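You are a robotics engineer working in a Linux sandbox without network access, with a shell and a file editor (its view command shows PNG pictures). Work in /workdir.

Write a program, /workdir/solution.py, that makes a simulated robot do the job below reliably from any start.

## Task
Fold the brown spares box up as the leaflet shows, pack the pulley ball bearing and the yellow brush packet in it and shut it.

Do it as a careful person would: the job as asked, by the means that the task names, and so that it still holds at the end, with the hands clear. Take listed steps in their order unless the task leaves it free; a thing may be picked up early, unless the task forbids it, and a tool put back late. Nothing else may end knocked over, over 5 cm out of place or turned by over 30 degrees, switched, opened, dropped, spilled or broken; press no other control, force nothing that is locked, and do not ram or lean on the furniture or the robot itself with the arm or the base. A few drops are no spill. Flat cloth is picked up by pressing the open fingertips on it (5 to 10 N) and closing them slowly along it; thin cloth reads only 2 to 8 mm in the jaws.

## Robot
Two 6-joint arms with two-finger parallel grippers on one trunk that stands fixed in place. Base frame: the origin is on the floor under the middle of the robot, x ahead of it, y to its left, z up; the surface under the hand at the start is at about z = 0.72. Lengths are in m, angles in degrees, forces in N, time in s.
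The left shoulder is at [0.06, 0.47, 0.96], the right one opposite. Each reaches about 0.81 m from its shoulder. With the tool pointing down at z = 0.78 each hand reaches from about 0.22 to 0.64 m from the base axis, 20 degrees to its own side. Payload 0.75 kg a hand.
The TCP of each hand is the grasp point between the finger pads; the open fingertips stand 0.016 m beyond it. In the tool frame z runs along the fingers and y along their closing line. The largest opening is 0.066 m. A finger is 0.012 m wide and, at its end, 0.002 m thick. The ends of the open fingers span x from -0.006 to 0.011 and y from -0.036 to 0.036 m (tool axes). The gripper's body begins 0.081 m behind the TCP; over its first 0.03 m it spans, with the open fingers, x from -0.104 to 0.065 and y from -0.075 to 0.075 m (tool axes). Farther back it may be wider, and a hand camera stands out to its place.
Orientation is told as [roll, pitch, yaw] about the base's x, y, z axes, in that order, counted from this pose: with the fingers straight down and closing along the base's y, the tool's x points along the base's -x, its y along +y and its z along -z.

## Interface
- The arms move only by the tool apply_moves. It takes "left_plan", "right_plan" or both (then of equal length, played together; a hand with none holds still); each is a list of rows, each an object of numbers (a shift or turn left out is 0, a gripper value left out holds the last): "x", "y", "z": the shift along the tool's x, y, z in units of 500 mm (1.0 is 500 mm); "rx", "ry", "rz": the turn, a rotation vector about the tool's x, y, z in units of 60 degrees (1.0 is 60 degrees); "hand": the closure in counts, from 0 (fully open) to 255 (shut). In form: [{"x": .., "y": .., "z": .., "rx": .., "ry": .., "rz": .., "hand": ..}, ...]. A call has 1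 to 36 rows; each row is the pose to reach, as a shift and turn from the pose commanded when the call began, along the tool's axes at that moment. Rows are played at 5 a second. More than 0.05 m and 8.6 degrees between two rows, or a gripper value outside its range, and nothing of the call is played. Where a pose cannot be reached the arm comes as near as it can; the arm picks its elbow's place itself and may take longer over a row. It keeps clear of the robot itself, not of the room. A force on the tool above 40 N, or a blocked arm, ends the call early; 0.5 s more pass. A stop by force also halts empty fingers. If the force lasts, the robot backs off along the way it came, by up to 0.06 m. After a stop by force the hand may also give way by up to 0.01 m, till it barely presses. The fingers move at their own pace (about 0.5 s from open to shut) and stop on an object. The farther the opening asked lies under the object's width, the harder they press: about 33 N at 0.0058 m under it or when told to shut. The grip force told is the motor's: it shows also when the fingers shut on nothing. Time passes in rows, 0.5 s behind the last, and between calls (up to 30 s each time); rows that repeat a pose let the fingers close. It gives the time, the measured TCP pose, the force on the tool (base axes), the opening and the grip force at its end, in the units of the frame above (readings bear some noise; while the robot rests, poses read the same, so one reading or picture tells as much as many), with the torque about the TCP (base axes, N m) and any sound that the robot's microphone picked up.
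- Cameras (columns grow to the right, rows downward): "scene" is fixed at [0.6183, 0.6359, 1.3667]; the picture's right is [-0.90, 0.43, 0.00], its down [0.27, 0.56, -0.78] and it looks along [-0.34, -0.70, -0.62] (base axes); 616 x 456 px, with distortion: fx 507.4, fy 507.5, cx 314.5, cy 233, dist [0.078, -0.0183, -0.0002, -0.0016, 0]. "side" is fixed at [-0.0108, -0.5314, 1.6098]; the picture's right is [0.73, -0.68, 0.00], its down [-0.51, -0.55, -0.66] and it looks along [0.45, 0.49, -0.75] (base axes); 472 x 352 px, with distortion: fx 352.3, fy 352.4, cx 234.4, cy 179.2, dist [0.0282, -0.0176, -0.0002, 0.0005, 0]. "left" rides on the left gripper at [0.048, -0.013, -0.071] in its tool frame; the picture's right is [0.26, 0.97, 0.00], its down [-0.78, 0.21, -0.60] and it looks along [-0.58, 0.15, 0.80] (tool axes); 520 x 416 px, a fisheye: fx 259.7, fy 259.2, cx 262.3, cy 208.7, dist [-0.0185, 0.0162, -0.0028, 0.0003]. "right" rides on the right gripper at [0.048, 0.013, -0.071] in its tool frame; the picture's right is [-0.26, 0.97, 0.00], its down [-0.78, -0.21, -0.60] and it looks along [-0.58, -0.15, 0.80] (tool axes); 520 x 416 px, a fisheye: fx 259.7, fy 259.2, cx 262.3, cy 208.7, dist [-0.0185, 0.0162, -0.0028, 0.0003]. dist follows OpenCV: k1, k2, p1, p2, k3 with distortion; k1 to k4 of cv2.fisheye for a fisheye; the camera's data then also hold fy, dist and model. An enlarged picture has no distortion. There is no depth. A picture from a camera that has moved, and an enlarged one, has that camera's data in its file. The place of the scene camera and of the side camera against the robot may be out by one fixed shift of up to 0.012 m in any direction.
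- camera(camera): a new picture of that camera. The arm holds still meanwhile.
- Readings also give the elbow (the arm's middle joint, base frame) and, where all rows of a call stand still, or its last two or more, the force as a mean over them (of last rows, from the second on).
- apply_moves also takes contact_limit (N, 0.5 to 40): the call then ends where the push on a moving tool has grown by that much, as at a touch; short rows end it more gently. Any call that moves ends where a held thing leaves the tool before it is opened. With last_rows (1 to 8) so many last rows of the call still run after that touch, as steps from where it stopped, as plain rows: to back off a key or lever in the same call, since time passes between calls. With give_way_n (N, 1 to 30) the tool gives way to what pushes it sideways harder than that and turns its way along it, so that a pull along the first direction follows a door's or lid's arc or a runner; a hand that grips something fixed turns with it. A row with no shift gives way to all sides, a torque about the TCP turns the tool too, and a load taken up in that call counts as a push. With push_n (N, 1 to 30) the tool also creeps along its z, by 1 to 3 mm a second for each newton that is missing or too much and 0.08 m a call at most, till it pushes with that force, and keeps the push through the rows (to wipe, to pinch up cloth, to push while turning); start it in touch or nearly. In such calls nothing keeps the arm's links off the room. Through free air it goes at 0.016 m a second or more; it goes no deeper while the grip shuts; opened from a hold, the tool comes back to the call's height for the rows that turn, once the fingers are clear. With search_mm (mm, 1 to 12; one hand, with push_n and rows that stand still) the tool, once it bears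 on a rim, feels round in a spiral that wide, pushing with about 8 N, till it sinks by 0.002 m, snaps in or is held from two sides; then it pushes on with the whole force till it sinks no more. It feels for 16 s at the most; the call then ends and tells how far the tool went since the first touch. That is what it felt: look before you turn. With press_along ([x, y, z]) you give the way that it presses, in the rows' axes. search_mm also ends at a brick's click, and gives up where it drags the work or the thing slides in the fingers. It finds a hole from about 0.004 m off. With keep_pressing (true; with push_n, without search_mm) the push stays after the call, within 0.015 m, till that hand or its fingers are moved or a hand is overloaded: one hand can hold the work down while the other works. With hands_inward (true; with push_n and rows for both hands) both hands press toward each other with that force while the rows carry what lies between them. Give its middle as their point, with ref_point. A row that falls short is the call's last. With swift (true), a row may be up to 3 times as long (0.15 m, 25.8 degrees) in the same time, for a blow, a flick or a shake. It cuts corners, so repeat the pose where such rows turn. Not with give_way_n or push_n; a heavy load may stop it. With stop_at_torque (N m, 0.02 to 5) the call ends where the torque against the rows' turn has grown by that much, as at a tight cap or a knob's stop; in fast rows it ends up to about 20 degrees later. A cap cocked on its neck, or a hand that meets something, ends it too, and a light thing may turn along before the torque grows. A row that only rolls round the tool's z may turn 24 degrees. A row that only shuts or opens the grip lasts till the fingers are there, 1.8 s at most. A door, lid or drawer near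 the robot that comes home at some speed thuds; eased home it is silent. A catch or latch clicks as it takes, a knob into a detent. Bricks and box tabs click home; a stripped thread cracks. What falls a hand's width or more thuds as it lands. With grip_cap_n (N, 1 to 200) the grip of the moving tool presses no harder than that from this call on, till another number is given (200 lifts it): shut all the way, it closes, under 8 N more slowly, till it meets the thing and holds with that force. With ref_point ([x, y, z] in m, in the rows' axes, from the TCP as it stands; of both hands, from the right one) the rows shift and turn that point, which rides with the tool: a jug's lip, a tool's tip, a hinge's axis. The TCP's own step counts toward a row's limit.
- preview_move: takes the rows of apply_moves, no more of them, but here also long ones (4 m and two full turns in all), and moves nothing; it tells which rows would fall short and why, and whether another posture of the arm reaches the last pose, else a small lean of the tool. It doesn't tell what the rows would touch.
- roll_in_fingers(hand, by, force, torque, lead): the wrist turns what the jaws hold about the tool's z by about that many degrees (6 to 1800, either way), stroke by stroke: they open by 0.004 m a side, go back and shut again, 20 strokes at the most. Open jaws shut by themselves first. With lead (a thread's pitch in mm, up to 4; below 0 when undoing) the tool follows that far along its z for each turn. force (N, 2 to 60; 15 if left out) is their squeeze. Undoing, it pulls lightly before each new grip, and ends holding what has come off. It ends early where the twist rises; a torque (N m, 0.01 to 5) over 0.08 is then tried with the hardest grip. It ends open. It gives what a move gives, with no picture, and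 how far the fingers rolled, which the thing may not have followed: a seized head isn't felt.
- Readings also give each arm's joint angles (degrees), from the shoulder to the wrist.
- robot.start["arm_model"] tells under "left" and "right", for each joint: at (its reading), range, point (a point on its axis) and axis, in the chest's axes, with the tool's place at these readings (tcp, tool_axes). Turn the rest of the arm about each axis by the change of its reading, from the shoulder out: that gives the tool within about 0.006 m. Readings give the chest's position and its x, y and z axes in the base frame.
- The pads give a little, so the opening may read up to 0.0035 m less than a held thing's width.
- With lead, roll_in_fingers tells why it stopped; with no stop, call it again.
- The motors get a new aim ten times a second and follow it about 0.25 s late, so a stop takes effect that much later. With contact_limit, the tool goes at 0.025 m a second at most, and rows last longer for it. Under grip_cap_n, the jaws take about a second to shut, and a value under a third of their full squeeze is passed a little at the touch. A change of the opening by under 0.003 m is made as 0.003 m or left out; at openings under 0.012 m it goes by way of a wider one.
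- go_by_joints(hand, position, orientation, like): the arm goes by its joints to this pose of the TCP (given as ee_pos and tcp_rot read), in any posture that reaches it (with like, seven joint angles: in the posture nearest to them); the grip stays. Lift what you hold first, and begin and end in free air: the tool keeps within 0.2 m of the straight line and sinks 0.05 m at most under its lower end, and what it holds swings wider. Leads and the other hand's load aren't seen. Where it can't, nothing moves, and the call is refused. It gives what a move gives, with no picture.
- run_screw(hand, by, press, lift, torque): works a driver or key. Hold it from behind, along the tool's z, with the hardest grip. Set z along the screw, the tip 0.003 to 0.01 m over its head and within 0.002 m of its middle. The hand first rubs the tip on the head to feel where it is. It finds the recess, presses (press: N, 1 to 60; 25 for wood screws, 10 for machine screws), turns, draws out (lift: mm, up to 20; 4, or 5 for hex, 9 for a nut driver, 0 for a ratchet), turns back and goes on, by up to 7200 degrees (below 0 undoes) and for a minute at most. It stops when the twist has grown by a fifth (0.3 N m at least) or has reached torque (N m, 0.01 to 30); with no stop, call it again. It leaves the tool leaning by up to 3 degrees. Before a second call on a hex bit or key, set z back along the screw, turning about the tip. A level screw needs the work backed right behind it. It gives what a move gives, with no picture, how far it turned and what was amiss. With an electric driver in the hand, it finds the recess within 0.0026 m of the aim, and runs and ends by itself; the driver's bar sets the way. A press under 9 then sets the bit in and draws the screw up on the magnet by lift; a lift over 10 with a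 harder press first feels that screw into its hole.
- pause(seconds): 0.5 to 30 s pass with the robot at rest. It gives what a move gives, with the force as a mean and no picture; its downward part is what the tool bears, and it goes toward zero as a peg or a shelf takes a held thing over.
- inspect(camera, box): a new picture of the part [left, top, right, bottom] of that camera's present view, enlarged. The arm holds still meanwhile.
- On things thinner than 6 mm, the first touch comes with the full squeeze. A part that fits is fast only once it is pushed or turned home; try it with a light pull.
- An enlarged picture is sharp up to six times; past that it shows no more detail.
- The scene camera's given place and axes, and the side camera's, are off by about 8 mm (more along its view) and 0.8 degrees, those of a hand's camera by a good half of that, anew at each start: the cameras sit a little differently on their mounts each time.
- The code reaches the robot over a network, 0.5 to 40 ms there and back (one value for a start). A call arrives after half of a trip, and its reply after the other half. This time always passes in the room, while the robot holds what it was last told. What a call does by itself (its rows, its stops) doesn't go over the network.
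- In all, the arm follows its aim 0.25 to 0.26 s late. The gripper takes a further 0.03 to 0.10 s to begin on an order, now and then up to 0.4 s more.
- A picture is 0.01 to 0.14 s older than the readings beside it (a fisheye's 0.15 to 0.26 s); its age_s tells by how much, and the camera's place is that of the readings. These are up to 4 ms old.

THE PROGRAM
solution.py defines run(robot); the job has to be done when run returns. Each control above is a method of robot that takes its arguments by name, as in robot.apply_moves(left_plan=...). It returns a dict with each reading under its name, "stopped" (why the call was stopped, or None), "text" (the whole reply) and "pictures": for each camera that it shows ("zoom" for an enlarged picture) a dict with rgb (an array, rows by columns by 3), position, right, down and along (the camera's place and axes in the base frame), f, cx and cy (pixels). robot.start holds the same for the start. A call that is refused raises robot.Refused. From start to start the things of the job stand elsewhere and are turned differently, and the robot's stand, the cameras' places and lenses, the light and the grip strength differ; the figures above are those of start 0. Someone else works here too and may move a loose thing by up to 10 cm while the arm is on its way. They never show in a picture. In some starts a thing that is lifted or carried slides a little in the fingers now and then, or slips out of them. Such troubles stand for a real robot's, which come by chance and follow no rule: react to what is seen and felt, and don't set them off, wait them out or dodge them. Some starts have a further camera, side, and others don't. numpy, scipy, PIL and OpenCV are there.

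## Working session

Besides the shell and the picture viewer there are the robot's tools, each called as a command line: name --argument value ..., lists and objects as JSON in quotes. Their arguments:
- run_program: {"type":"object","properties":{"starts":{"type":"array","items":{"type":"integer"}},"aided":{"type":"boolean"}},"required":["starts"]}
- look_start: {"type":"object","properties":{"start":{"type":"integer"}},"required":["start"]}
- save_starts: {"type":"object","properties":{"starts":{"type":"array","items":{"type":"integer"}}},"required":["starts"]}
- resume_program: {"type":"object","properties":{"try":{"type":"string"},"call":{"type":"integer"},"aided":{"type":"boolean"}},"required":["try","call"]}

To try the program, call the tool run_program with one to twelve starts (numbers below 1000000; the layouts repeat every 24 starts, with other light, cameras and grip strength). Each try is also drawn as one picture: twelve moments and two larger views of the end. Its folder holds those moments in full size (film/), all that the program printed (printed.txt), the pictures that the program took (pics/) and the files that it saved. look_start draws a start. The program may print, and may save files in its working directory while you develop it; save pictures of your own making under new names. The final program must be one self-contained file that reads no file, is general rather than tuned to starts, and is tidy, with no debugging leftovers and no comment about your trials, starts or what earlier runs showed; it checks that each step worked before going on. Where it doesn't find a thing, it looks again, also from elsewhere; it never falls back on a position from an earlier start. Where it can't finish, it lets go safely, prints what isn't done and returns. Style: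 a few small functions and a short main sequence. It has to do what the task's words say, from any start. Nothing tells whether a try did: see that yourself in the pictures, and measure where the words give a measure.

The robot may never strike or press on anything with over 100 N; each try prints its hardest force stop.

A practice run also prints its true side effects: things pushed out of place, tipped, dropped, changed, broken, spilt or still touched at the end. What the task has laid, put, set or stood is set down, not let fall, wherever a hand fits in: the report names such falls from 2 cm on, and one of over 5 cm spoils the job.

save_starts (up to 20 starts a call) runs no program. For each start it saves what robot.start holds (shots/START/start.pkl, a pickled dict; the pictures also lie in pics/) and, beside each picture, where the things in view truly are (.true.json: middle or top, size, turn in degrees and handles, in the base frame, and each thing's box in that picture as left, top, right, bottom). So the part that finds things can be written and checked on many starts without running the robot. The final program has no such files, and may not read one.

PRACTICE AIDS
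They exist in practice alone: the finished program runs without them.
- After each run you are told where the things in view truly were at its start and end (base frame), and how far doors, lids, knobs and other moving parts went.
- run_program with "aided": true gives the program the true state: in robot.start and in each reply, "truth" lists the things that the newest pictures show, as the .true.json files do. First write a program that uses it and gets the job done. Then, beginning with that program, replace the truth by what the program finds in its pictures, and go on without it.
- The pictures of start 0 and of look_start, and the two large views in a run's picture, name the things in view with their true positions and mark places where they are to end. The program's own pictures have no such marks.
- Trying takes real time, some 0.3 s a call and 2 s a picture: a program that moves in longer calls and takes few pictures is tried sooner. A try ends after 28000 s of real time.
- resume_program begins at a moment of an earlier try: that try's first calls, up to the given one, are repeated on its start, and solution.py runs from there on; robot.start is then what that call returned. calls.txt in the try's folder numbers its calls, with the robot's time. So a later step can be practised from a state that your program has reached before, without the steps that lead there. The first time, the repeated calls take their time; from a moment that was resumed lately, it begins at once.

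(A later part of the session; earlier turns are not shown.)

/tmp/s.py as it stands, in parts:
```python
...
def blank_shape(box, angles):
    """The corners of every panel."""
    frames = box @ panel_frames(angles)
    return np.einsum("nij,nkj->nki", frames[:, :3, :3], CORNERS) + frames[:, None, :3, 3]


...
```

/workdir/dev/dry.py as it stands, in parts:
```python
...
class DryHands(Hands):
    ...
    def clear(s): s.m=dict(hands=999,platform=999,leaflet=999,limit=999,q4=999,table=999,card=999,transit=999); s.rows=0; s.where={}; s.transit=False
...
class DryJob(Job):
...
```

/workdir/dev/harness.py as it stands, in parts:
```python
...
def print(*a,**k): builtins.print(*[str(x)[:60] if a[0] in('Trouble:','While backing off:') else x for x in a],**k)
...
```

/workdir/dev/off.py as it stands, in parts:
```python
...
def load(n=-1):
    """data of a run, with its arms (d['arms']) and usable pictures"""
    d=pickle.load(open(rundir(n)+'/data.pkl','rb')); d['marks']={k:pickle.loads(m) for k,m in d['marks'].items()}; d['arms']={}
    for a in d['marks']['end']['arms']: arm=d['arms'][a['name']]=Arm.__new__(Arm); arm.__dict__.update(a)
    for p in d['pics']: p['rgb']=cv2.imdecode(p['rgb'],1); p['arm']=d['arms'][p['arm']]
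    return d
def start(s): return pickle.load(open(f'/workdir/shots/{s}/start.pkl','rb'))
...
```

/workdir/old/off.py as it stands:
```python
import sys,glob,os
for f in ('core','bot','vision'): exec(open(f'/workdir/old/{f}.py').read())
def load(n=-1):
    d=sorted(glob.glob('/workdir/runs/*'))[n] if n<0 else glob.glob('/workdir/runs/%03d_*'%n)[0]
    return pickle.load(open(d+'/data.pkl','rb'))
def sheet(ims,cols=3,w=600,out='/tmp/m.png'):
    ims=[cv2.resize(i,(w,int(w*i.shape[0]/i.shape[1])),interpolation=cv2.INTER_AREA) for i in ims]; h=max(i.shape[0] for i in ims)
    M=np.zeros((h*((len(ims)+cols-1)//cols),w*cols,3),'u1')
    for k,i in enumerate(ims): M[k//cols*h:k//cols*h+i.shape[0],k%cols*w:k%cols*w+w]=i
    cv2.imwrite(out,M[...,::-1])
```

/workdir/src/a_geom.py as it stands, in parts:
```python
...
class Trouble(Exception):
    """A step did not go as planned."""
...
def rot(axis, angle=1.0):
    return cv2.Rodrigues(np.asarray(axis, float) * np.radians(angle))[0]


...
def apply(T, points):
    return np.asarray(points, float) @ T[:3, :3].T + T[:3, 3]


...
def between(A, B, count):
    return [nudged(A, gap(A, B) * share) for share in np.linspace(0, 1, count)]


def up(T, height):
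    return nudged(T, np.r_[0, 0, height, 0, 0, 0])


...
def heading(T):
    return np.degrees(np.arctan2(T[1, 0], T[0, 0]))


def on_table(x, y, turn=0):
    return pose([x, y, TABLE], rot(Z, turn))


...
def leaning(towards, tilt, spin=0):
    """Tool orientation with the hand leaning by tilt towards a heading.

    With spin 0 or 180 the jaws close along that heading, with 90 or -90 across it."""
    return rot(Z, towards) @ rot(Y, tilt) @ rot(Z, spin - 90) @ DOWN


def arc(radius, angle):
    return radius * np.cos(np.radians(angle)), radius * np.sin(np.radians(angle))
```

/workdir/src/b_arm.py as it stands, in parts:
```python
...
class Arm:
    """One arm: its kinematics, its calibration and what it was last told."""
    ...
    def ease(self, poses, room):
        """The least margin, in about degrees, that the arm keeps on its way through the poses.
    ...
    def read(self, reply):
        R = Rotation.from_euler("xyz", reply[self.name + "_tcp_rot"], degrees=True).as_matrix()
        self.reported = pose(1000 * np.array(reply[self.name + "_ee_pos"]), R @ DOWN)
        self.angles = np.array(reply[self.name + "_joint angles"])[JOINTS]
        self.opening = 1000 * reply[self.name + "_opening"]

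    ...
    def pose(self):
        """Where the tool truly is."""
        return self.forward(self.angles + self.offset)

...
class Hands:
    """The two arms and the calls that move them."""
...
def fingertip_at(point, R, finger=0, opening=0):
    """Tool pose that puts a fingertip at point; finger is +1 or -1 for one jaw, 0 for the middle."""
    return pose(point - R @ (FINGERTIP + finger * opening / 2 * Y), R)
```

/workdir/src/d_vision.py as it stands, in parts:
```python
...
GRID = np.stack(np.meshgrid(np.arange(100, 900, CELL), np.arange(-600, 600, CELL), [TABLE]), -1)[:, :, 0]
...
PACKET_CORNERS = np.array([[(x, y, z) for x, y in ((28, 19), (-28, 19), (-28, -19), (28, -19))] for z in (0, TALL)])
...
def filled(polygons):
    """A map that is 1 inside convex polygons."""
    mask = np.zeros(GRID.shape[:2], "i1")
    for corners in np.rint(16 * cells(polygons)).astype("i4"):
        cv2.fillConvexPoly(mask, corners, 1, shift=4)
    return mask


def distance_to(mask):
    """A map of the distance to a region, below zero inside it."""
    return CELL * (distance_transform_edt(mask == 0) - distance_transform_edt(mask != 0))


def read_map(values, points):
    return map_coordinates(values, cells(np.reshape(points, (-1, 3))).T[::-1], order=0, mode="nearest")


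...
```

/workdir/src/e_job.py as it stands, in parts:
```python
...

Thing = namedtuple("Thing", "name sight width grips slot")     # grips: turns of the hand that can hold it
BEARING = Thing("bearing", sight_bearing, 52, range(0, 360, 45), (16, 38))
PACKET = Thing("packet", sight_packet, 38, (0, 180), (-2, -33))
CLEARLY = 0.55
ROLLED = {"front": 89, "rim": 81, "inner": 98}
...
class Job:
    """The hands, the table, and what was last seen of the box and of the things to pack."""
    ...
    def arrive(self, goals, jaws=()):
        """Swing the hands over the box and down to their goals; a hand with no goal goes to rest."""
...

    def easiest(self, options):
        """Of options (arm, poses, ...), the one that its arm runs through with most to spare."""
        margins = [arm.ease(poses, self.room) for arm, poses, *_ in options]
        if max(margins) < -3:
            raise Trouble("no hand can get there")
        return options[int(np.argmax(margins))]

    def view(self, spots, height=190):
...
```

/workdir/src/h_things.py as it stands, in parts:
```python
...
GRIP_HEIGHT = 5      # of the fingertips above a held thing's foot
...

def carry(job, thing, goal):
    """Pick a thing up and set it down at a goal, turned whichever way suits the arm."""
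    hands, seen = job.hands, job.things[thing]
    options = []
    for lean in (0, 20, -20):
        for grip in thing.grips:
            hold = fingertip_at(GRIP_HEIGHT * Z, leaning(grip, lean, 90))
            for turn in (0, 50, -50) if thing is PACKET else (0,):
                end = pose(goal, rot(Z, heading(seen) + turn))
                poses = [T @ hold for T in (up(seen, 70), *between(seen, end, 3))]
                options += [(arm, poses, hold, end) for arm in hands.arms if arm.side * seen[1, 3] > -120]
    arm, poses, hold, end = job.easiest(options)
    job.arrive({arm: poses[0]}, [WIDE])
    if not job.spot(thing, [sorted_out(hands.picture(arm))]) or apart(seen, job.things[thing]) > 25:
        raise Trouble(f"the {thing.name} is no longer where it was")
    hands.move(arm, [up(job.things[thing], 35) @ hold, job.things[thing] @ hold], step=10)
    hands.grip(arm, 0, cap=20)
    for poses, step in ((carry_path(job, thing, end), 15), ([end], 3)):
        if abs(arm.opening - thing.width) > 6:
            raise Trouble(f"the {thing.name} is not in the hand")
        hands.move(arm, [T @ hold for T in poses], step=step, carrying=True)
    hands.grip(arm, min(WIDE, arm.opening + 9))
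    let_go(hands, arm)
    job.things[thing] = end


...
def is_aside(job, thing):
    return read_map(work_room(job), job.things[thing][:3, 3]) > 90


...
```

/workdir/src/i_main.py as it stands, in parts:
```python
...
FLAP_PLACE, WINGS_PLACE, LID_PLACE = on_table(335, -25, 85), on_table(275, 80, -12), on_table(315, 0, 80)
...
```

```bash
cd /workdir; cat src/f_card.py; sed -n 1,87p src/c_blank.py
```

```text
# ---------------------------------------------------------------- handling the card

# crease: (u, v, outward heading); width: from there to the free edge; hold: (u, v, lean) of the other hand;
# bend: how far it is bent so that it springs back to rest; dwell: seconds for the crease to set
Fold = namedtuple("Fold", "worker spin lean crease width hold bend dwell rest")
FOLDS = {"left side": Fold("left", 0, 40, (0, 81.5, 90), 39.1, (0, 0, 40), 144, 8, 87),
         "right side": Fold("right", 180, 40, (0, -81.5, -90), 39.1, (0, 0, 40), 144, 8, 87),
         "front": Fold("right", 180, 40, (-61.5, 0, 180), 82.5, (10, 0, 40), 97, 3, 36),
         "flap": Fold("left", 0, 25, (213.5, 5, 0), 31, (124, -25, 28), 100, 0, 49),
         "left wing": Fold("left", 0, 25, (168, 77, 90), 31.6, (160, -20, 32), 154, 8, 97),
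         "right wing": Fold("right", 0, 25, (168, -77, -90), 31.6, (160, 40, 30), 154, 8, 97)}
WALL = 39.1
LID = 112.9
EAR_BEND = 150
# rolling the inner wall: the hand's lean and opening, the backing fingertip's place and the force that it exerts
ROLL = ((15, 32, 70, 75), (48, 32, 58, 26), (58, 32, 36, 22, -1, 0), (58, 32, 17, 24, -4, 0), (58, 32, 7, 25, -4, 0),
        (46, 34, 7, 22, -3, -3), (36, 31, 5, 18, -2, -6), (24, 24, 3, 17, -1, -3), (10, 18, 2, 21), (0, 14, 2, 24))
STRADDLE = (0, 36, 12, 65), (0, 36, 12, 24), (0, 14, 2, 24)       # for a wall that is rolled but not locked


def pressing_pose(box, point, towards, lean):
    """Shut fingertips on flat card at a point of the box, the hand leaning towards a heading."""
    height = 2.5 + 7 * np.sin(np.radians(lean))
    return fingertip_at(apply(box, [*point, height]), leaning(towards, lean, 90))


def press(hands, poses, force):
    hands.play({arm: arm.line(up(T, 8)) + arm.line(T, step=3) + arm.line(T, -force * Z, least=3)
                for arm, T in poses.items()})


def let_go(hands, *arms):
    hands.play({arm: arm.line(T := arm.goal, least=2) + arm.line(up(T, 6), step=3) + arm.line(up(T, 50))
                for arm in arms})


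def pinch(hands, arm, grasp):
    """Go down over upright card and shut the fingers on it."""
    hands.move(arm, grasp, step=10)
    hands.grip(arm, 0)
    check_pinch(arm)


def check_pinch(arm):
    if not 0.6 < arm.opening < 6:
        raise Trouble(f"the {arm.name} hand has no hold of the card")


class Stroke:
    """One fingertip moving in the upright plane across a crease: x outwards from the crease, z up."""

    def __init__(self, hands, arm, frame, spin, lean, opening, outer=True):
        self.hands, self.arm, self.frame, self.lean, self.opening = hands, arm, frame, lean, opening
        self.R, self.finger = leaning(0, lean, spin), 1 if (spin == 0) == outer else -1

    def at(self, x, z):
        return self.frame @ fingertip_at(np.array([x, 0, z]), self.R, self.finger, self.opening)

    def tip(self):
        return apply(inv(self.frame) @ self.arm.pose, FINGERTIP + self.finger * self.opening / 2 * Y)[::2]

    def line(self, x, z, fx=0, fz=0, **pace):
        return self.arm.line(self.at(x, z), self.frame[:3, :3] @ [fx, 0, fz], **pace)

    def go(self, *steps, **pace):
        """Each step is (x, z) or (x, z, force along x, force along z); a pressing other hand braces against it."""
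        holder = self.hands.other(self.arm)
        commands = {self.arm: [], holder: []}
        for step in steps:
            commands[self.arm] += (rows := self.line(*step, **pace))
            brace = holder.force[2] * Z - self.arm.force * (0.5, 0.5, 0) * (holder.force[2] < 0)
            commands[holder] += holder.line(holder.goal, brace, least=len(rows))
        self.hands.play(commands)

    def rub_up(self, width, radius, end):
        """Press on the cut edge of card that lies on the table and take it up along an arc to the angle end.

        Its crease then keeps enough of a bend for a finger to get under it."""
        self.go((width + 5, 10))
        self.go((width + 4, 0), (width + 4, 0, 0, -4), step=3, least=2)
        table = self.tip()[1]
        self.go((width, table, -8, -3), (width, table + 1, -8, 0), least=4)
        pivot, lift = (self.tip()[0] - radius, table), 0
        for angle in np.arange(6, end + 10, 6.2):
            aim = np.add(arc(radius, angle), pivot)
            push = min(8 / np.cos(np.radians(angle)), 10 if angle < 45 else 8.5)
            self.go((*aim, *np.add(arc(-push, angle), arc(lift, angle + 90))), least=3)
            x, z = self.tip() - pivot
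            if np.hypot(x, z) < radius - 5 or np.degrees(np.arctan2(z, x)) > end:
                break
            lift += np.clip((0.7 if angle < 45 else 0.15) * np.dot(aim - self.tip(), arc(1, angle + 90)), -2, 2)
        here = self.tip()
        self.go(here + (0, 1), here + arc(10, angle) + (0, 2), (width + 12, here[1] + 8), least=2)

    def push_over(self, width, radius, end, dwell):
        """From behind a panel's raised edge, bend it to the angle end and keep it there while the crease sets."""
        def behind(angle):
            reach = np.interp(angle, (10, 45), (width, radius))
            x, z = np.subtract(arc(reach, angle), arc(9, max(90 - self.lean, angle))) + arc(HALF, angle - 90)
            return x, max(z + HALF, 6 if angle < 90 else 0)

        angles = np.linspace(800 / width, end, int(end * width / 250))
        self.go((width + 3, 6), step=5)
        self.go(*[(*behind(a), *np.add(arc(min(4, 180 / radius), a + 90), arc(-3 * (a < 55), a))) for a in angles])
        self.hands.wait(dwell)
        self.go(*[behind(a) for a in angles[::-2] if a > 30], (width + 10, 25), (width + 20, 70))


def edge_height(job, name):
    """How high the free edge of a panel stands; the front wall ends in the inner wall."""
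    return blank_shape(np.eye(4), job.angles)[list(PANELS).index(name.replace("front", "inner")), :, 2].max()


def fold_panel(job, name):
    """Hold the blank down with one hand; with the other, lift a flat panel's edge or bend a lifted panel over."""
    hands, fold, angle = job.hands, FOLDS[name], job.angles.get(name, 0)
    worker = getattr(hands, fold.worker)
    holder = hands.other(worker)
    frame = job.box @ pose([*fold.crease[:2], 0], rot(Z, fold.crease[2]))
    missed = name in job.bends and angle < 25       # a finger has failed to get under the edge
    flat = missed or edge_height(job, name) < 8 + fold.width / 15
    stroke = Stroke(hands, worker, frame, fold.spin, *((15, 40) if flat else (fold.lean, 50)))
    held = pressing_pose(job.box, fold.hold[:2], heading(frame) + 180, fold.hold[2])
    job.arrive({holder: up(held, 55), worker: stroke.at(fold.width + 20, 60)}, (0, stroke.opening))
    press(hands, {holder: held}, 20)
    if flat:
        job.bends.pop(name, None)
        stroke.rub_up(fold.width, *((fold.width - WALL, 54) if name == "front" else (fold.width, 38)))
    else:
        fell_short = name in job.bends and angle > 0.75 * fold.rest
        job.bends[name] = min(168, job.bends[name] + (fold.rest - angle) / 0.6) if fell_short else fold.bend
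        stroke.go((fold.width + 12, 22))
        stroke.push_over(fold.width, min(fold.width, 66), job.bends[name], fold.dwell)
    let_go(hands, holder)
    job.angles[name] = 15 if flat else fold.rest
    if "side" in name and not flat:      # this has levered its ears outwards
        job.angles.update({ear: -14 for ear, (parent, *_) in PANELS.items() if parent == name})


def fold_ear(job, ear):
    """Pinch an ear of a raised side and turn it about its crease."""
    def on_panel(name, angles):
        return job.box @ panel_frames(angles)[list(PANELS).index(name)]

    hands, (side, (u, _), *_) = job.hands, PANELS[ear]
    worker, holder = (hands.left, hands.right) if u > 0 else (hands.right, hands.left)
    turns, options = np.linspace(job.angles.get(ear, 0), EAR_BEND, 26), []
    for spin in (0, 180):
        point = np.array([u + 34 * np.sign(u), PANELS[side][1][1], 26])
        grasp = inv(on_panel(side, {side: 90})) @ job.box @ fingertip_at(point, leaning(90, 0, spin))
        options.append((worker, [on_panel(ear, {side: 86, ear: a}) @ grasp for a in turns]))
    path = job.easiest(options)[1]
    held = pressing_pose(job.box, (-85 * np.sign(u), 0), 90 * holder.side, 35)
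    job.arrive({holder: up(held, 55), worker: up(path[0], 45)}, (0, 42))
    press(hands, {holder: held}, 12)
    pinch(hands, worker, path[0])
    hands.move(worker, path, turn=7.5)
    check_pinch(worker)
    hands.wait(10)
    hands.move(worker, [T for T, a in zip(path, turns) if a > 85][::-1], turn=7.5)
    hands.grip(worker, 24)
    let_go(hands, worker, holder)
    job.angles[ear] = 89


def crease_rim(hands, frame, front, slope):
    """Pinch the inner wall and the narrow rim together and bend them over, so that the rim's crease gives first.

    Gives the frame of the front wall's crease as it was felt."""
    def holding(front, slope, depth=1):
        x, z = np.add(arc(WALL, front), arc(depth, slope))
        return frame @ fingertip_at(np.array([x, 0, z + HALF]), leaning(0, 90 - slope, 180))

    arm = hands.right
    hands.move(arm, [holding(front, slope, 60), holding(front, slope, 10)], step=12)
    arm.jaws = 14
    hands.move(arm, holding(70, 85, 4), step=5, turn=4)
    pinch(hands, arm, holding(70, 85))
    hands.play({arm: arm.line(holding(35, 75), -3 * Z, least=5) + arm.line(holding(0, 70), -10 * Z, least=8)})
    arm.jaws = 12
    hands.move(arm, holding(0, 70), -6 * Z, least=4)
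    hands.grip(arm, 0)
    hands.move(arm, holding(0, 90), -12 * Z, turn=4)
    check_pinch(arm)
    frame = frame @ pose((apply(inv(frame) @ arm.pose, FINGERTIP)[0] - WALL - 1) * X)
    hands.move(arm, holding(0, 119), -14 * Z, turn=4)
    hands.wait(3)
    hands.move(arm, [holding(30, 105), holding(60, 105)], least=5)
    hands.move(arm, holding(86, 105), -3 * frame[:3, 0], least=5)
    hands.wait(3)
    hands.move(arm, holding(50, 108), least=5)
    hands.grip(arm, 40)
    hands.move(arm, holding(50, 108, 60), step=10)
    return frame


def seat_wall(hands, frame):
    """Squeeze the rolled wall home and rub it down till its tabs click in."""
    arm, foot = hands.right, apply(frame, [-4, 0, 11])
    squeeze = Stroke(hands, arm, frame, 180, 0, 9)
    for cap in (9, 9, 13, 13, 16):
        hands.grip(arm, 0)
        if arm.opening < 5:
            raise Trouble("the inner wall has sprung back")
        squeezing = arm.goal
        for rock in (-7, 12) * 3:
            if arm.opening > 10.5:      # the tabs stick on the floor
                hands.move(arm, about(foot, frame[:3, 1], rock) @ squeezing, turn=2)
        hands.move(arm, squeezing, turn=2)
        hands.grip(arm, 0, cap=cap)
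        squeeze.go((0, 21, 0, -2 * cap), (0, 13, 0, -2 * cap), (0, 13), least=4)
        if hands.clicks >= 2:
            break
        hands.grip(arm, 15)
        squeeze.go((0, 24), least=5)


def roll_wall(job, _):
    """Roll the inner wall over the ears and lock it.

    One finger backs the front wall; the other leads the inner wall round and bears down on the rim."""
    hands, worker, holder = job.hands, job.hands.right, job.hands.left
    frame = job.box @ pose([-61.5, 0, 0], rot(Z, 180))
    front, bend = job.angles["front"], job.angles["rim"] + job.angles["inner"]

    def backing(lean, opening):
        return Stroke(hands, worker, frame, 180, lean, opening)

    held = pressing_pose(job.box, (45, 0), heading(job.box), 40)
    job.arrive({holder: up(held, 55), worker: backing(15, 60).at(110, 90)}, (0, 60))
    press(hands, {holder: held}, 15)
    if front < 78:
        frame = crease_rim(hands, frame, front, min(front + 0.9 * bend, 105))
    for lean, worker.jaws, *step in ROLL if front < 78 else STRADDLE:
        backing(lean, worker.jaws).go(step, step=6, turn=4, least=4)
    job.angles.update(ROLLED)
    seat_wall(hands, frame)
    hands.grip(worker, 30)
    let_go(hands, worker, holder)


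def slide_blank(job, goal):
    """Slide the flat blank under the fingertips of both hands; if only one gets there, the blank is not turned."""
    hands = job.hands
    for turn in np.clip(gap(job.box, goal)[5], -85, 85) * np.array([1, 0.5, 0.25, 0]):
        way = between(job.box, on_table(*goal[:2, 3], heading(job.box) + turn), 30)
        across = np.array(arc(103, 90 - heading(job.box) - turn / 2))
        paths = {arm: [pressing_pose(B, (20, 0) + arm.side * across, 90 * arm.side, 25) for B in way]
                 for arm in hands.arms}
        paths = {arm: path for arm, path in paths.items() if arm.ease(path[::7], job.room) > -3}
        if len(paths) == 2:
            break
    if not paths:
        raise Trouble("no hand can get to the blank")
    job.arrive({arm: up(path[0], 40) for arm, path in paths.items()}, (0, 0))
    press(hands, {arm: path[0] for arm, path in paths.items()}, 8)
    hands.play({arm: [row for a, b in zip(path, path[1:]) for row in arm.line(b, 5 * unit(gap(a, b)[:3]) - 8 * Z)]
                for arm, path in paths.items()})
    let_go(hands, *paths)
    job.box = way[-1]


def shift_box(job, goal):
    """Slide the box by one of its raised sides."""
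    hands, options = job.hands, []
    for side, v in (("left side", 82), ("right side", -82)):
        for lean in (0, 18, -18) if job.angles.get(side, 0) > 70 else ():
            for spin in (90, -90):
                grasp = fingertip_at(np.array([1.7 * lean, v, 22]), leaning(0, lean, spin))
                options += [(arm, [B @ grasp for B in between(job.box, goal, 5)]) for arm in hands.arms]
    arm, path = job.easiest(options)
    job.arrive({arm: up(path[0], 45)}, [36])
    pinch(hands, arm, path[0])
    hands.move(arm, path, step=10, turn=4)
    hands.grip(arm, 30)
    let_go(hands, arm)
    job.box = goal


def bring_box(job, place):
    for _ in range(3):
        if apart(job.box, place) < 18 and abs(gap(job.box, place)[5]) < 7:
            return
        has_side = max(job.angles.get(side, 0) for side in ("left side", "right side")) > 70
        (shift_box if has_side else slide_blank)(job, place)
        job.look()


# ---------------------------------------------------------------- the blank

HALF = 1.5   # half the card's thickness, and the height of the creases


def panel_table():
    """name: (parent, a point on the crease, crease axis, convex outline when flat)."""
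    def across(u0, v0, u1, v1):
        return [(u0, v0), (u0, -v0), (u1, -v1), (u1, v1)]

    panels = {
        "floor": (None, (0, 0), X, across(-61.5, 81.5, 61.5, 81.5)),
        "front": ("floor", (-61.5, 0), Y, across(-100.6, 82.9, -61.5, 82.9)),
        "rim": ("front", (-100.6, 0), Y, across(-107.4, 79, -100.6, 79)),
        "inner": ("rim", (-107.4, 0), Y, across(-144, 75.8, -107.4, 78.6)),
        "back": ("floor", (61.5, 0), -Y, across(61.5, 81.5, 100.6, 81.5)),
        "lid": ("back", (100.6, 0), -Y, across(100.6, 78.2, 213.5, 78.2)),
        "flap": ("lid", (213.5, 0), -Y, across(213.5, 72.7, 244.5, 60.8))}
    for s, side in ((1, "left "), (-1, "right ")):
        for name, parent, (u, v), axis, outline in (
                ("side", "floor", (0, 81.5), s * X, [(-58.5, 120.6), (-58.5, 81.5), (58.5, 81.5), (58.5, 120.6)]),
                ("front ear", side + "side", (-58.2, 0), Y,
                 [(-108.2, 108.4), (-108.2, 84.8), (-58.2, 84.8), (-58.2, 118.7), (-88.1, 118.7)]),
                ("back ear", side + "side", (58.2, 0), -Y,
                 [(58.2, 119), (58.2, 85.3), (104.2, 85.3), (104.2, 109), (84.3, 119)]),
                ("wing", "lid", (0, 77), s * X, [(106.6, 77), (207, 77), (194.9, 108.6), (140.8, 108.6),
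                                                 (128.7, 102.3), (118.7, 95.7), (111.8, 89.4), (107.8, 83.5)]),
                ("tab", "inner", (0, 0), Y, [(-146.8, 60.3), (-146.8, 29.5), (-144, 27.5), (-144, 62.1)])):
            panels[side + name] = (parent, (u, s * v), axis, [(a, s * b) for a, b in outline[::s]])
    return panels


PANELS = panel_table()
CORNERS = np.array([[(u, v, HALF) for u, v in (outline + outline[-1:] * 4)[:8]] for *_, outline in PANELS.values()])


def panel_frames(angles):
    """Pose of every panel in the box frame, for crease angles given by name."""
    frames = {None: np.eye(4)}
    for name, (parent, point, axis, _) in PANELS.items():
        angle = angles.get(name, 0)
        frames[name] = frames[parent] @ about(np.array([*point, HALF]), axis, angle) if angle else frames[parent]
    return np.array([frames[name] for name in PANELS])


def outlines():
    """Points along the outlines (panel, place, direction, outward normal) and each panel's half planes."""
    samples, planes = [], []
    for index, (_, _, _, outline) in enumerate(PANELS.values()):
        corners = np.array(outline)
        edges = np.roll(corners, -1, 0) - corners
        lengths = np.linalg.norm(edges, axis=1)
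        along = edges / lengths[:, None]
        outward = np.c_[along[:, 1], -along[:, 0]]
        planes.append((outward, (outward * corners).sum(1)))
        for corner, edge, count, a, o in zip(corners, edges, (lengths / 5).astype(int), along, outward):
            samples += [[index, *(corner + edge * (k + 0.5) / count), HALF, *a, 0, *o, 0] for k in range(count)]
    samples = np.array(samples)
    return samples[:, 0].astype(int), samples[:, 1:4], samples[:, 4:7], samples[:, 7:], planes


OWNER, SPOTS, ALONG, OUTWARD, PLANES = outlines()


def placed(frames, points):
    return np.einsum("nij,nj->ni", frames[:, :3, :3], points) + frames[:, :3, 3]


def blank_shape(box, angles):
    """The corners of every panel."""
    frames = box @ panel_frames(angles)
    return np.einsum("nij,nkj->nki", frames[:, :3, :3], CORNERS) + frames[:, None, :3, 3]


def first_hit(frames, eye, points, grow=0.0):
    """The share of the way from eye to each point at which the ray first meets card (inf if never)."""
    share = np.full(len(points), np.inf)
    for frame, (normals, limits) in zip(frames, PLANES):
        local = inv(frame)
        origin = apply(local, eye)
        rays = apply(local, points) - origin
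        t = (HALF + np.sign(origin[2] - HALF) * HALF - origin[2]) / (rays[:, 2] + 1e-9)
        inside = ((origin[:2] + t[:, None] * rays[:, :2]) @ normals.T <= limits + grow).all(1)
        share = np.where(inside & (t > 0), np.minimum(share, t), share)
    return share
```

```bash
cd /workdir; cat dev/clear.py; cat dev/harness.py; cat dev/dbg.py; grep -h "yellow brush packet middle" -r runs/*/printed.txt | head -2; python - <<'E'
import json,glob
for s in range(24):
    f=glob.glob(f'/workdir/shots/{s}/pics/*scene*.true.json')
    if f:
        t=json.load(open(f[0]))
        if s==0: print(json.dumps(t)[:700])
E
```

```text
from scipy.spatial import cKDTree
def _box(x,y,z,d=8):
    g=np.stack(np.meshgrid(*[np.linspace(a,b,max(2,int((b-a)/d)+2)) for a,b in(x,y,z)],indexing='ij'),-1); m=np.ones(g.shape[:3],bool); m[1:-1,1:-1,1:-1]=False; return g[m]
def hand_cloud(name,op):
    s=-1 if name=='left' else 1
    F=[]
    for sg in(1,-1):
        for d in np.arange(0,98,4.):
            for x in np.linspace(max(-4-.32*d,-27),min(8+.3*d,27),5):
                for y in(min(.1*d,7),min(2+.36*d,25)): F.append([x,sg*(op/2+y),16-d])
    a=np.linspace(0,6.28,14); W=[[36*np.cos(t),36*np.sin(t),z] for t in a for z in np.arange(-225,-149,12)]
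    return np.array(F),np.vstack([_box((-22,22),(-75,75),(-111,-81)),_box((-45,12),(-24,24),(-150,-111)),_box((-122,-45),(-24,24),(-152,-102)),_box((20,65),(s*13-12,s*13+12),(-108,-78)),W])
_C={}
def cloud(arm,q,op):
    k=(arm.name,round(op))
    if k not in _C: _C[k]=hand_cloud(arm.name,op)
    T,p,_=arm.chain(q); F,Bd=_C[k]; d=unit(p[2]-p[4]); e1=unit(np.cross(d,Z)); e2=np.cross(d,e1)
    fore=np.array([p[4]+d*l+30*(np.cos(t)*e1+np.sin(t)*e2) for l in range(0,200,25) for t in np.linspace(0,6.28,8)])
    return apply(T,F),np.vstack([apply(T,Bd),fore])
def card_cloud(B,ang,names=None):
    Fr=panel_frames(ang); out=[]
    for i,n in enumerate(PANELS):
        P=apply(Fr[i],SPOTS[OWNER==i]) if (OWNER==i).any() else np.zeros((0,3))
        if names is None or n in names: out.append(P[P[:,2]>5])
    return apply(B,np.vstack(out))
def dist(A,Bc): return cKDTree(A).query(Bc)[0].min() if len(A) and len(Bc) else 999
def platform(P): return np.hypot(np.maximum(P[:,0]-190,0),np.maximum(P[:,2]-835,0)).min()
def margin(arm,q): return min((q-arm.limits[0]).min(),(arm.limits[1]-q).min())
class Spy:
    """wraps the robot: keeps truth, pictures and a call count"""
    def __init__(s,robot):
        s.r=robot; s.start=robot.start; s.Refused=robot.Refused; s.truth={}; s.pics=[]; s.n=0; s.log=[]; s.job=None; s.marks={}; s.note(robot.start,'start',{})
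    def note(s,r,name,kw):
        for t in r.get('truth',[]): s.truth[t['name'].replace('brown spares box ','')]=t
        s.last=r if 'left_ee_pos' in r else s.last
        e=dict({k:v for k,v in r.items() if k not in('pictures','truth','text','arm_model')},call=name,n=s.n)
        if s.job: e['goal']={a.name:(a.goal,np.array(a.force),a.offset) for a in s.job.hands.arms}
        if s.truth: e['truth']=(xyh(truth_box(s.truth)[0]),truth_box(s.truth)[1],s.truth['brown spares box']['tilt'])
        s.log.append(e)
        for k in('heard','stopped'):
            if r.get(k): print('  * call',s.n,k,r[k][11:75] if k=='stopped' else r[k])
        for k in r:
            if 'short' in k: print('  * call',s.n,k,r[k])
    def __getattr__(s,name):
        def call(**kw):
            r=getattr(s.r,name)(**kw); s.n+=1; s.note(r,name,kw); return r
        return call
    def mark(s,name):
        j=s.job; st={k:v for k,v in j.__dict__.items() if k not in('hands','things','top','room')}
        s.marks[name]=pickle.dumps(dict(arms=[a.__dict__ for a in j.hands.arms],truth=s.truth,n=s.n,job=st,things={t.name:T for t,T in j.things.items()}))
def _wrap(cls,name,after):
    f=getattr(cls,name)
    def g(self,*a,**k):
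        r=f(self,*a,**k); after(self,r,*a,**k); return r
    setattr(cls,name,g)
_ROBOT=None; _LAST={}
def _picture(h,p,arm): _ROBOT.pics.append(dict(p,rgb=cv2.imencode('.png',p['rgb'])[1],arm=arm.name,n=_ROBOT.n,truth=dict(_ROBOT.truth)))
def _look(j,r,changed=()):
    tr=_ROBOT.truth; ta=truth_box(tr)[1] if tr else {}
    show=[n for n in j.angles if n in changed or abs(j.angles[n]-ta.get(n,j.angles[n]))>4]
    print('  #%d look'%_ROBOT.n,xyh(j.box),('off %s'%(xyh(j.box)-xyh(truth_box(tr)[0])).round(1) if tr else ''),'pur %.2f'%_LAST['purity'],' '.join('%s=%.0f'%(short(n),j.angles[n])+('(%.0f)'%ta[n] if n in ta else '') for n in show))
def _spot(j,ok,thing,pics):
    t=_ROBOT.truth.get(THINGNAME[thing.name]); T=j.things.get(thing)
    print('  #%d spot'%_ROBOT.n,thing.name,'%.2f'%max(thing.sight(p,j.top&seen_steeply(p))[0] for p in pics),xyh(T) if ok else 'NO',('off %s %.0f'%((T[:2,3]-np.array(t['centre'][:2])*1000).round(1),(heading(T)-t['yaw']+90)%180-90 if thing is PACKET else 0) if ok and t else ''))
def _survey(j,r):
    print('  #%d survey'%_ROBOT.n,xyh(j.box),('off %s'%(xyh(j.box)-xyh(truth_box(_ROBOT.truth)[0])).round(1) if _ROBOT.truth else ''),'misfit',np.round(_LAST['misfit'],1))
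_wrap(Hands,'picture',_picture); _wrap(Job,'look',_look); _wrap(Job,'spot',_spot); _wrap(Job,'survey',_survey)
_purity,_calibrate,_accomplish,_run,_init=purity,calibrate,accomplish,run,Job.__init__
import builtins
def print(*a,**k): builtins.print(*[str(x)[:60] if a[0] in('Trouble:','While backing off:') else x for x in a],**k)
def purity(*a): _LAST['purity']=_purity(*a); return _LAST['purity']
def calibrate(*a): r=_calibrate(*a); _LAST['misfit']=r[1]; return r
def _jinit(j,robot): _init(j,robot); robot.job=j
Job.__init__=_jinit
def accomplish(job,step):
    k=[s.what for s in STEPS].index(step.what)
    if k>LAST: return False
    _ROBOT.mark(k); print('STEP',k,step.what,'call',_ROBOT.n,'t=%.0f'%_ROBOT.last['clock']); sys.stdout.flush()
    return _accomplish(job,step)
def resumed(spy,run,k):
    import glob
    d=pickle.load(open(glob.glob('/workdir/runs/%s*'%run)[0]+'/data.pkl','rb')); m=pickle.loads(d['marks'][k])
    h=Hands.__new__(Hands); h.robot=spy; h.arms=[]; h.clicks=2*(k!='end' and k>9)
    for a in m['arms']: arm=Arm.__new__(Arm); arm.__dict__.update(a); h.arms.append(arm)
    h.left,h.right=h.arms; j=spy.job=Job.__new__(Job); j.bends={}; j.flush=False; j.__dict__.update({a:b for a,b in m['job'].items() if a!='locked'}); j.hands=h; j.top,j.room=d['maps']
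    j.things={t:m['things'][t.name] for t in(BEARING,PACKET)}; spy.n=m['n']; spy.truth={**m['truth'],**spy.truth} if spy.truth else {}
    return j
import sys
def run(robot):
    global _ROBOT
    with open('log.txt','w') as f, contextlib.redirect_stdout(f):
        spy=_ROBOT=Spy(robot); t0=time.time()
        try:
            if RESUME:
                j=resumed(spy,*RESUME)
                if 'experiment' in globals(): experiment(j)
                else:
                    for st in STEPS[RESUME[1]:]:
                        if not accomplish(j,st): print('Not done',st.what); break
                    j.arrive({})
            else: _run(spy)
        except Exception: traceback.print_exc(file=f)
        print('calls',spy.n,'sim',round(spy.last['clock']),'real',round(time.time()-t0),'cpu',round(time.process_time()),time.strftime('%H:%M:%S'))
        if spy.truth: print('END',' '.join('%s=%.0f'%(short(n),a) for n,a in truth_box(spy.truth)[1].items()))
        if spy.job: spy.mark('end'); pickle.dump(dict(log=spy.log,pics=spy.pics,marks=spy.marks,maps=(spy.job.top,spy.job.room)),open('data.pkl','wb'))
import pickle, json, time, contextlib, traceback
np.set_printoptions(suppress=True,linewidth=200)
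TRUTHNAME={'front':'front wall','rim':'wall top','inner':'inner wall','back':'back wall','lid':'lid','flap':'lid flap'}
for w in('left ','right '): TRUTHNAME.update({w+'side':w+'side',w+'front ear':w+'front ear',w+'back ear':w+'back ear',w+'wing':w+'lid wing'})
THINGNAME={'bearing':'pulley ball bearing','packet':'yellow brush packet'}
def short(n): return ''.join(w[0] for w in n.split()).upper() if ' ' in n else n
def truth_box(tr):
    b=tr['brown spares box']; return on_table(b['centre'][0]*1000,b['centre'][1]*1000,b['yaw']+90),{n:tr[t]['now'] for n,t in TRUTHNAME.items() if t in tr}
def xyh(B): return np.r_[B[:2,3],rotvec(B[:3,:3])[2]].round(1)
Arm.base=np.eye(4)
{"time_s": 0.0, "things": [{"name": "brown spares box", "centre": [0.343, 0.021, 0.721], "size": [0.163, 0.123, 0.003], "yaw": -81.0, "tilt": 0, "foot_top_z": [0.72, 0.723], "box": [254, 245, 360, 324]}, {"name": "pulley ball bearing", "centre": [0.32, 0.235, 0.731], "size": [0.052, 0.052, 0.022], "yaw": -49.0, "tilt": 0, "foot_top_z": [0.72, 0.742], "box": [362, 342, 397, 379]}, {"name": "brown spares box inside", "top": [0.344, 0.021, 0.723], "size": [0.136, 0.086], "yaw": -81.0}, {"name": "yellow brush packet", "centre": [0.394, -0.184, 0.731], "size": [0.056, 0.038, 0.022], "yaw": -34.0, "tilt": 0, "foot_top_z": [0.72, 0.742], "box": [225, 213, 257, 235]}, {"name": "brown spares box righ
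```

```bash
cd /workdir; cat > dev/reach.py <<'E'
exec(open('/workdir/dev/off.py').read())
st=start(3); L,R=Arm(st,'left'),Arm(st,'right')
free=np.full(GRID.shape[:2],500.)
def margin(arm,seen,grip,lean,room,rise=70):
    hold=fingertip_at(GRIP_HEIGHT*Z,leaning(grip,lean,90))
    return arm.ease([T@hold for T in (up(seen,rise),seen)],room)
if __name__=='__main__':
  for x in (205,225,245,265):
    for y in (-80,-210,-320):
        row=[]
        for hd in range(-90,90,22):
            s=on_table(x,y,hd)
            a=max(margin(R,s,g,l,free) for g in(0,180) for l in(0,20,-20))
            b=max(margin(R,s,g,l,free) for g in(0,180) for l in(35,-35))
            c=max(margin(R,s,g,l,free) for g in(90,270) for l in(0,20,-20))
            row.append('%3.0f/%3.0f/%3.0f'%(max(a,-99),max(b,-99),max(c,-99)))
        print(x,y,' | '.join(row),flush=True)
  for x in (205,225,245):
    print('bearing',x,[round(max(margin(L,on_table(x,y),g,l,free) for g in range(0,360,45) for l in(0,20,-20))) for y in(80,210,320)])
E
time python dev/reach.py
```

```text
205 -80  -6/-21/ 13 |  -6/-13/  0 |  -5/ -6/ -5 |  -1/  9/ -6 |  11/ 23/ -6 |   1/ 12/ -6 |  -5/ -3/ -5 |  -6/-10/ -2 |  -6/-21/ 10
205 -210  -6/-21/ 13 |  -6/-13/  0 |  -5/ -6/ -5 |  -1/  9/ -6 |  11/ 19/ -6 |   1/ 12/ -6 |  -5/ -3/ -5 |  -6/-10/ -2 |  -6/-21/ 10
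205 -320  -6/-21/ 12 |  -6/-13/  0 |  -5/ -6/ -6 |  -1/  9/ -6 |  11/ 12/ -6 |   1/  8/ -6 |  -6/ -3/ -5 |  -6/-10/ -2 |  -6/-21/ 10
225 -80  -6/-20/ 16 |  -6/ -8/  8 |  -4/  4/ -3 |   7/ 19/ -6 |  16/ 21/ -6 |  10/ 16/ -6 |  -2/  7/ -5 |  -6/ -8/  6 |  -6/-17/ 16
225 -210  -6/-20/ 16 |  -6/ -8/  8 |  -4/  4/ -3 |   7/ 19/ -6 |  16/ 22/ -6 |  10/ 18/ -6 |  -2/  7/ -5 |  -6/ -8/  6 |  -6/-17/ 16
225 -320  -6/-20/ 12 |  -6/ -8/  6 |  -4/  4/ -3 |   7/ 17/ -6 |  13/ 22/ -6 |   6/ 18/ -6 |  -2/  7/ -5 |  -5/ -8/  6 |  -6/-17/ 14
245 -80  -6/-10/ 16 |  -5/  0/ 16 |   6/ 14/  7 |  16/ 24/ -4 |  16/ 19/ -6 |  16/ 14/ -5 |   8/ 10/  4 |  -3/  2/ 16 |  -6/ -8/ 16
245 -210  -6/-10/ 16 |  -5/  0/ 13 |   6/ 14/  7 |  16/ 27/ -4 |  16/ 30/ -6 |  15/ 27/ -5 |   8/ 17/  4 |  -3/  2/ 16 |  -6/ -8/ 16
245 -320  -6/-10/ 16 |  -5/  0/ 12 |   6/ 14/  7 |  16/ 27/ -4 |  16/ 32/ -6 |  12/ 28/ -5 |   8/ 17/  4 |  -3/  2/ 16 |  -6/ -8/ 15
265 -80   0/  0/ 23 |   5/ 10/ 20 |  16/ 24/ 17 |  22/ 23/  6 |  23/ 17/  0 |  20/ 12/  5 |  18/  8/ 14 |   7/  5/ 22 |   1/  1/ 24
265 -210   0/  0/ 26 |   5/ 10/ 22 |  16/ 24/ 17 |  22/ 32/  6 |  26/ 28/  0 |  22/ 26/  5 |  18/ 24/ 14 |   7/ 12/ 22 |   1/  1/ 25
265 -320   0/  0/ 26 |   5/ 10/ 22 |  16/ 24/ 17 |  22/ 36/  6 |  26/ 34/  0 |  22/ 33/  5 |  18/ 27/ 14 |   7/ 12/ 22 |   1/  1/ 25
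bearing 205 [13, 13, 12]
bearing 225 [16, 16, 12]
bearing 245 [16, 16, 16]
real	0m56.525s
user	0m56.585s
sys	0m0.064s
```

```bash
cd /workdir; python - <<'E'
exec(open('/workdir/dev/off.py').read())
import re
# how the things were moved in the runs with a log
for f in sorted(glob.glob('/workdir/runs/*/printed.txt'))+sorted(glob.glob('/workdir/runs/*/log.txt')):
    t=open(f).read()
    m=re.findall(r'Trouble: the (\w+) is (no longer|not in the hand)',t)
    if m: print(f.split('/')[-2],m)
import json
P=[];B=[]
for s in range(24):
    for f in glob.glob(f'/workdir/shots/{s}/pics/*.true.json'):
        for t in json.load(open(f))['things']:
            if t['name']=='yellow brush packet': P.append((s,*t['centre'][:2],t['yaw']))
            if t['name']=='pulley ball bearing': B.append((s,*t['centre'][:2]))
print(sorted(set(P))); print(sorted(set(B)))
E
```

```text
078_start104 [('packet', 'no longer')]
079_start112 [('packet', 'not in the hand')]
079_start117 [('packet', 'no longer')]
082_start124 [('packet', 'not in the hand')]
083_start130 [('packet', 'no longer')]
083_start131 [('packet', 'not in the hand')]
083_start133 [('packet', 'not in the hand')]
083_start138 [('packet', 'not in the hand')]
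062_start32 [('packet', 'no longer'), ('packet', 'no longer'), ('packet', 'no longer'), ('packet', 'no longer'), ('packet', 'no longer'), ('packet', 'no longer')]
075_start60 [('packet', 'no longer'), ('packet', 'no longer'), ('packet', 'no longer'), ('packet', 'no longer'), ('packet', 'no longer'), ('packet', 'no longer'), ('packet', 'no longer')]
076_start90 [('packet', 'not in the hand')]
[(0, 0.394, -0.184, -34.0), (1, 0.423, -0.178, 115.0), (2, 0.482, -0.14, 180.0), (3, 0.416, -0.233, -55.0), (4, 0.333, -0.031, 5.0), (5, 0.306, -0.195, 153.0), (6, 0.452, -0.191, -163.0), (7, 0.277, -0.275, 130.0), (8, 0.423, -0.239, -47.0), (9, 0.457, -0.264, 28.0), (10, 0.407, -0.241, 50.0), (11, 0.401, -0.275, 11.0), (12, 0.418, -0.16, -3.0), (13, 0.299, -0.191, -38.0), (14, 0.413, -0.212, 42.0), (15, 0.367, -0.257, 74.0), (16, 0.342, -0.221, 172.0), (17, 0.417, -0.285, 137.0), (18, 0.489, -0.146, -177.0), (19, 0.377, -0.205, -129.0), (20, 0.464, -0.188, -21.0), (21, 0.549, -0.236, -103.0), (22, 0.45, -0.141, -178.0), (23, 0.39, -0.26, 111.0)]
[(0, 0.32, 0.235), (1, 0.324, 0.164), (2, 0.453, 0.305), (3, 0.393, 0.183), (4, 0.574, 0.334), (5, 0.338, 0.191), (6, 0.489, 0.179), (7, 0.399, 0.208), (8, 0.406, 0.209), (9, 0.401, 0.252), (10, 0.319, 0.263), (11, 0.392, 0.202), (12, 0.357, 0.327), (13, 0.479, 0.203), (14, 0.239, 0.162), (15, 0.312, 0.137), (16, 0.447, 0.229), (17, 0.457, 0.315), (18, 0.359, 0.318), (19, 0.325, 0.304), (20, 0.497, 0.169), (21, 0.311, 0.265), (22, 0.291, 0.235), (23, 0.35, 0.219)]
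```

```bash
cd /workdir; cp -r src old/src_082; python - <<'E'
import re
p='src/e_job.py'; t=open(p).read()
t=t.replace('''Thing = namedtuple("Thing", "name sight width grips slot")     # grips: turns of the hand that can hold it
BEARING = Thing("bearing", sight_bearing, 52, range(0, 360, 45), (16, 38))
PACKET = Thing("packet", sight_packet, 38, (0, 180), (-2, -33))
''','''Thing = namedtuple("Thing", "name sight width length grips slot")     # grips: turns of the hand that hold it across
BEARING = Thing("bearing", sight_bearing, 52, 52, range(0, 360, 45), (16, 38))
PACKET = Thing("packet", sight_packet, 38, 56, (0, 180), (-2, -33))
''')
t=t.replace('''    def easiest(self, options):
        """Of options (arm, poses, ...), the one that its arm runs through with most to spare."""
        margins = [arm.ease(poses, self.room) for arm, poses, *_ in options]
        if max(margins) < -3:
            raise Trouble("no hand can get there")
        return options[int(np.argmax(margins))]
''','''    def easiest(self, *choices):
        """Of options (arm, poses, ...), the one that its arm runs through with most to spare.

        Each choice lists options; a later one counts only where the earlier ones are tight."""
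        rated = []
        for options in choices:
            rated += [(option[0].ease(option[1], self.room), option) for option in options]
            margin, best = max(rated, key=lambda pair: pair[0])
            if margin > 3:
                break
        if margin < -3:
            raise Trouble("no hand can get there")
        return best
''')
open(p,'w').write(t)
p='src/h_things.py'; t=open(p).read()
old=t[t.index('def carry(job'):t.index('    job.arrive({arm: poses[0]}')]
t=t.replace(old,'''def grasps(job, thing, goal, leans, lengthwise=False):
    """Ways to take a thing to a goal: the arm, its poses, its hold on the thing, the opening, the thing's last pose."""
    seen, width = job.things[thing], thing.length if lengthwise else thing.width
    for lean, grip, turn in product(leans, thing.grips, (0, 50, -50) if thing is PACKET else (0,)):
        hold = fingertip_at(GRIP_HEIGHT * Z, leaning(grip + 90 * lengthwise, lean, 90))
        end = pose(goal, rot(Z, heading(seen) + turn))
        poses = [T @ hold for T in (up(seen, 70), *between(seen, end, 3))]
        yield from ((arm, poses, hold, width, end) for arm in job.hands.arms if arm.side * seen[1, 3] > -120)


def carry(job, thing, goal):
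    """Pick a thing up and set it down at a goal, turned whichever way suits the arm."""
    hands, seen = job.hands, job.things[thing]
    arm, poses, hold, width, end = job.easiest(grasps(job, thing, goal, (0, 20, -20)),
                                               grasps(job, thing, goal, (35,)),
                                               grasps(job, thing, goal, (0, 20, -20, 35), lengthwise=True))
''').replace('abs(arm.opening - thing.width) > 6','abs(arm.opening - width) > 6')
open(p,'w').write(t)
E
cat > dev/cover.py <<'E'
exec(open('/workdir/dev/dry.py').read())
# the packet anywhere within 10 cm of where it lies at the starts: which grasp is chosen, and how near the hand comes to things
seed0,n=map(int,sys.argv[1:3])
TR={}
for s in range(24):
    for f in glob.glob(f'/workdir/shots/{s}/pics/*.true.json'):
        for t in json.load(open(f))['things']: TR.setdefault(s,{})[t['name']]=t
_e=Job.easiest; got={}
def easiest(s,*c):
    r=_e(s,*c); got['o']=(round(r[0].ease(r[1],s.room)),round(np.degrees(np.arccos(-r[2][2,2]))),r[3]); return r
Job.easiest=easiest
for seed in range(seed0,seed0+n):
    rng=np.random.default_rng(seed); tr=TR[seed%24]
    if 'leaflet' not in tr: continue
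    lf=tr['leaflet']; b=tr['brown spares box']; box=(1000*b['centre'][0],1000*b['centre'][1],b['yaw']+90)
    if seed==seed0: print(lf)
    break
E
python dev/cover.py 0 5
```

```text
(no output)
```

```bash
cd /workdir; cat > dev/cover.py <<'E'
exec(open('/workdir/dev/dry.py').read())
# the packet anywhere within 10 cm of where it lies at the starts: which grasp is chosen, and how near the hand comes to things
part,n=map(int,sys.argv[1:3])
runs={}
for f in sorted(glob.glob('/workdir/runs/0[67]*/data.pkl')):
    runs.setdefault(int(f.split('start')[1].split('/')[0])%24,[]).append(f)
_e=Job.easiest; got={}
def easiest(s,*c):
    r=_e(s,*c); got['o']=(r[0].name[0],round(r[0].ease(r[1],s.room)),round(np.degrees(np.arccos(-r[2][2,2]))),r[3]); return r
Job.easiest=easiest
from collections import Counter
count=Counter()
for lay in sorted(runs)[part::2]:
    for f in runs[lay][::-1]:
        d=pickle.load(open(f,'rb'))
        if 0 in d['marks']: break
    else: continue
    m=pickle.loads(d['marks'][0]); top,room=d['maps']; rng=np.random.default_rng(lay); box=m['job']['box']
    edge=distance_to(top); D=distance_to(filled(blank_shape(box,{}))); k=0
    while k<n:
        p=m['things']['packet'][:2,3]+arc(rng.uniform(60,100),rng.uniform(0,360)); T=on_table(*p,rng.uniform(-180,180)); C=apply(T,PACKET_CORNERS[0])
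        if read_map(edge,C).max()>-3 or read_map(room,C).min()<8 or read_map(D,C).min()<3 or C[:,0].min()<190: continue
        k+=1
        j=DryJob(xyh(box),m['things']['bearing'][:2,3],xyh(T)); j.top,j.room=top,room; h=j.hands; h.every=4; msgs=[]
        def go(tag,f,*a):
            h.clear(); got.clear()
            def held(arm,opening,cap=200,g=Hands.grip): h.held=got['o'][3]; g(h,arm,opening,cap)
            h.grip=held
            try: f(*a)
            except Trouble as x: msgs.append('%s: %s'%(tag,x)); count['fail']+=1; return
            count[got['o'][2:]]+=1
            lim=dict(hands=10,platform=5,table=8,limit=0.1,card=5)
            bad=['%s=%.0f'%(k,h.m[k]) for k in lim if h.m[k]<lim[k]]
            if bad or got['o'][1]<0: msgs.append('%s %s %s'%(tag,got['o'],bad))
        if not is_aside(j,PACKET): go('aside',set_aside,j,PACKET)
        j.box=WINGS_PLACE; j.angles={'left side':89,'right side':89,**ROLLED,'flap':49,'left wing':95,'right wing':95}; h.clicks=2
        if not any(':' in x for x in msgs): go('pack',pack,j,PACKET)
        if msgs: print(lay,xyh(T).round(),'room %.0f'%read_map(room,T[:3,3])[0],msgs,flush=True)
print(sorted(runs)[part::2],count)
E
(OMP_NUM_THREADS=1 timeout 560 python dev/cover.py 0 8 > /tmp/c0.txt 2>&1 &  OMP_NUM_THREADS=1 timeout 560 python dev/cover.py 1 8 > /tmp/c1.txt 2>&1; wait); cat /tmp/c0.txt /tmp/c1.txt
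```

```text
[0, 2, 4, 6, 8, 10, 12, 14, 16, 18, 20, 22] Counter({(20, 38): 113, (0, 38): 35, (35, 56): 9, (20, 56): 3, (0, 56): 3, (35, 38): 2})
9 [ 537. -312. -170.] room 54 ["pack ('r', 6, 35, 56) ['card=3']"]
[1, 3, 5, 7, 9, 11, 13, 15, 17, 19, 21, 23] Counter({(20, 38): 108, (0, 38): 38, (35, 56): 10, (20, 56): 2, (35, 38): 1})
```

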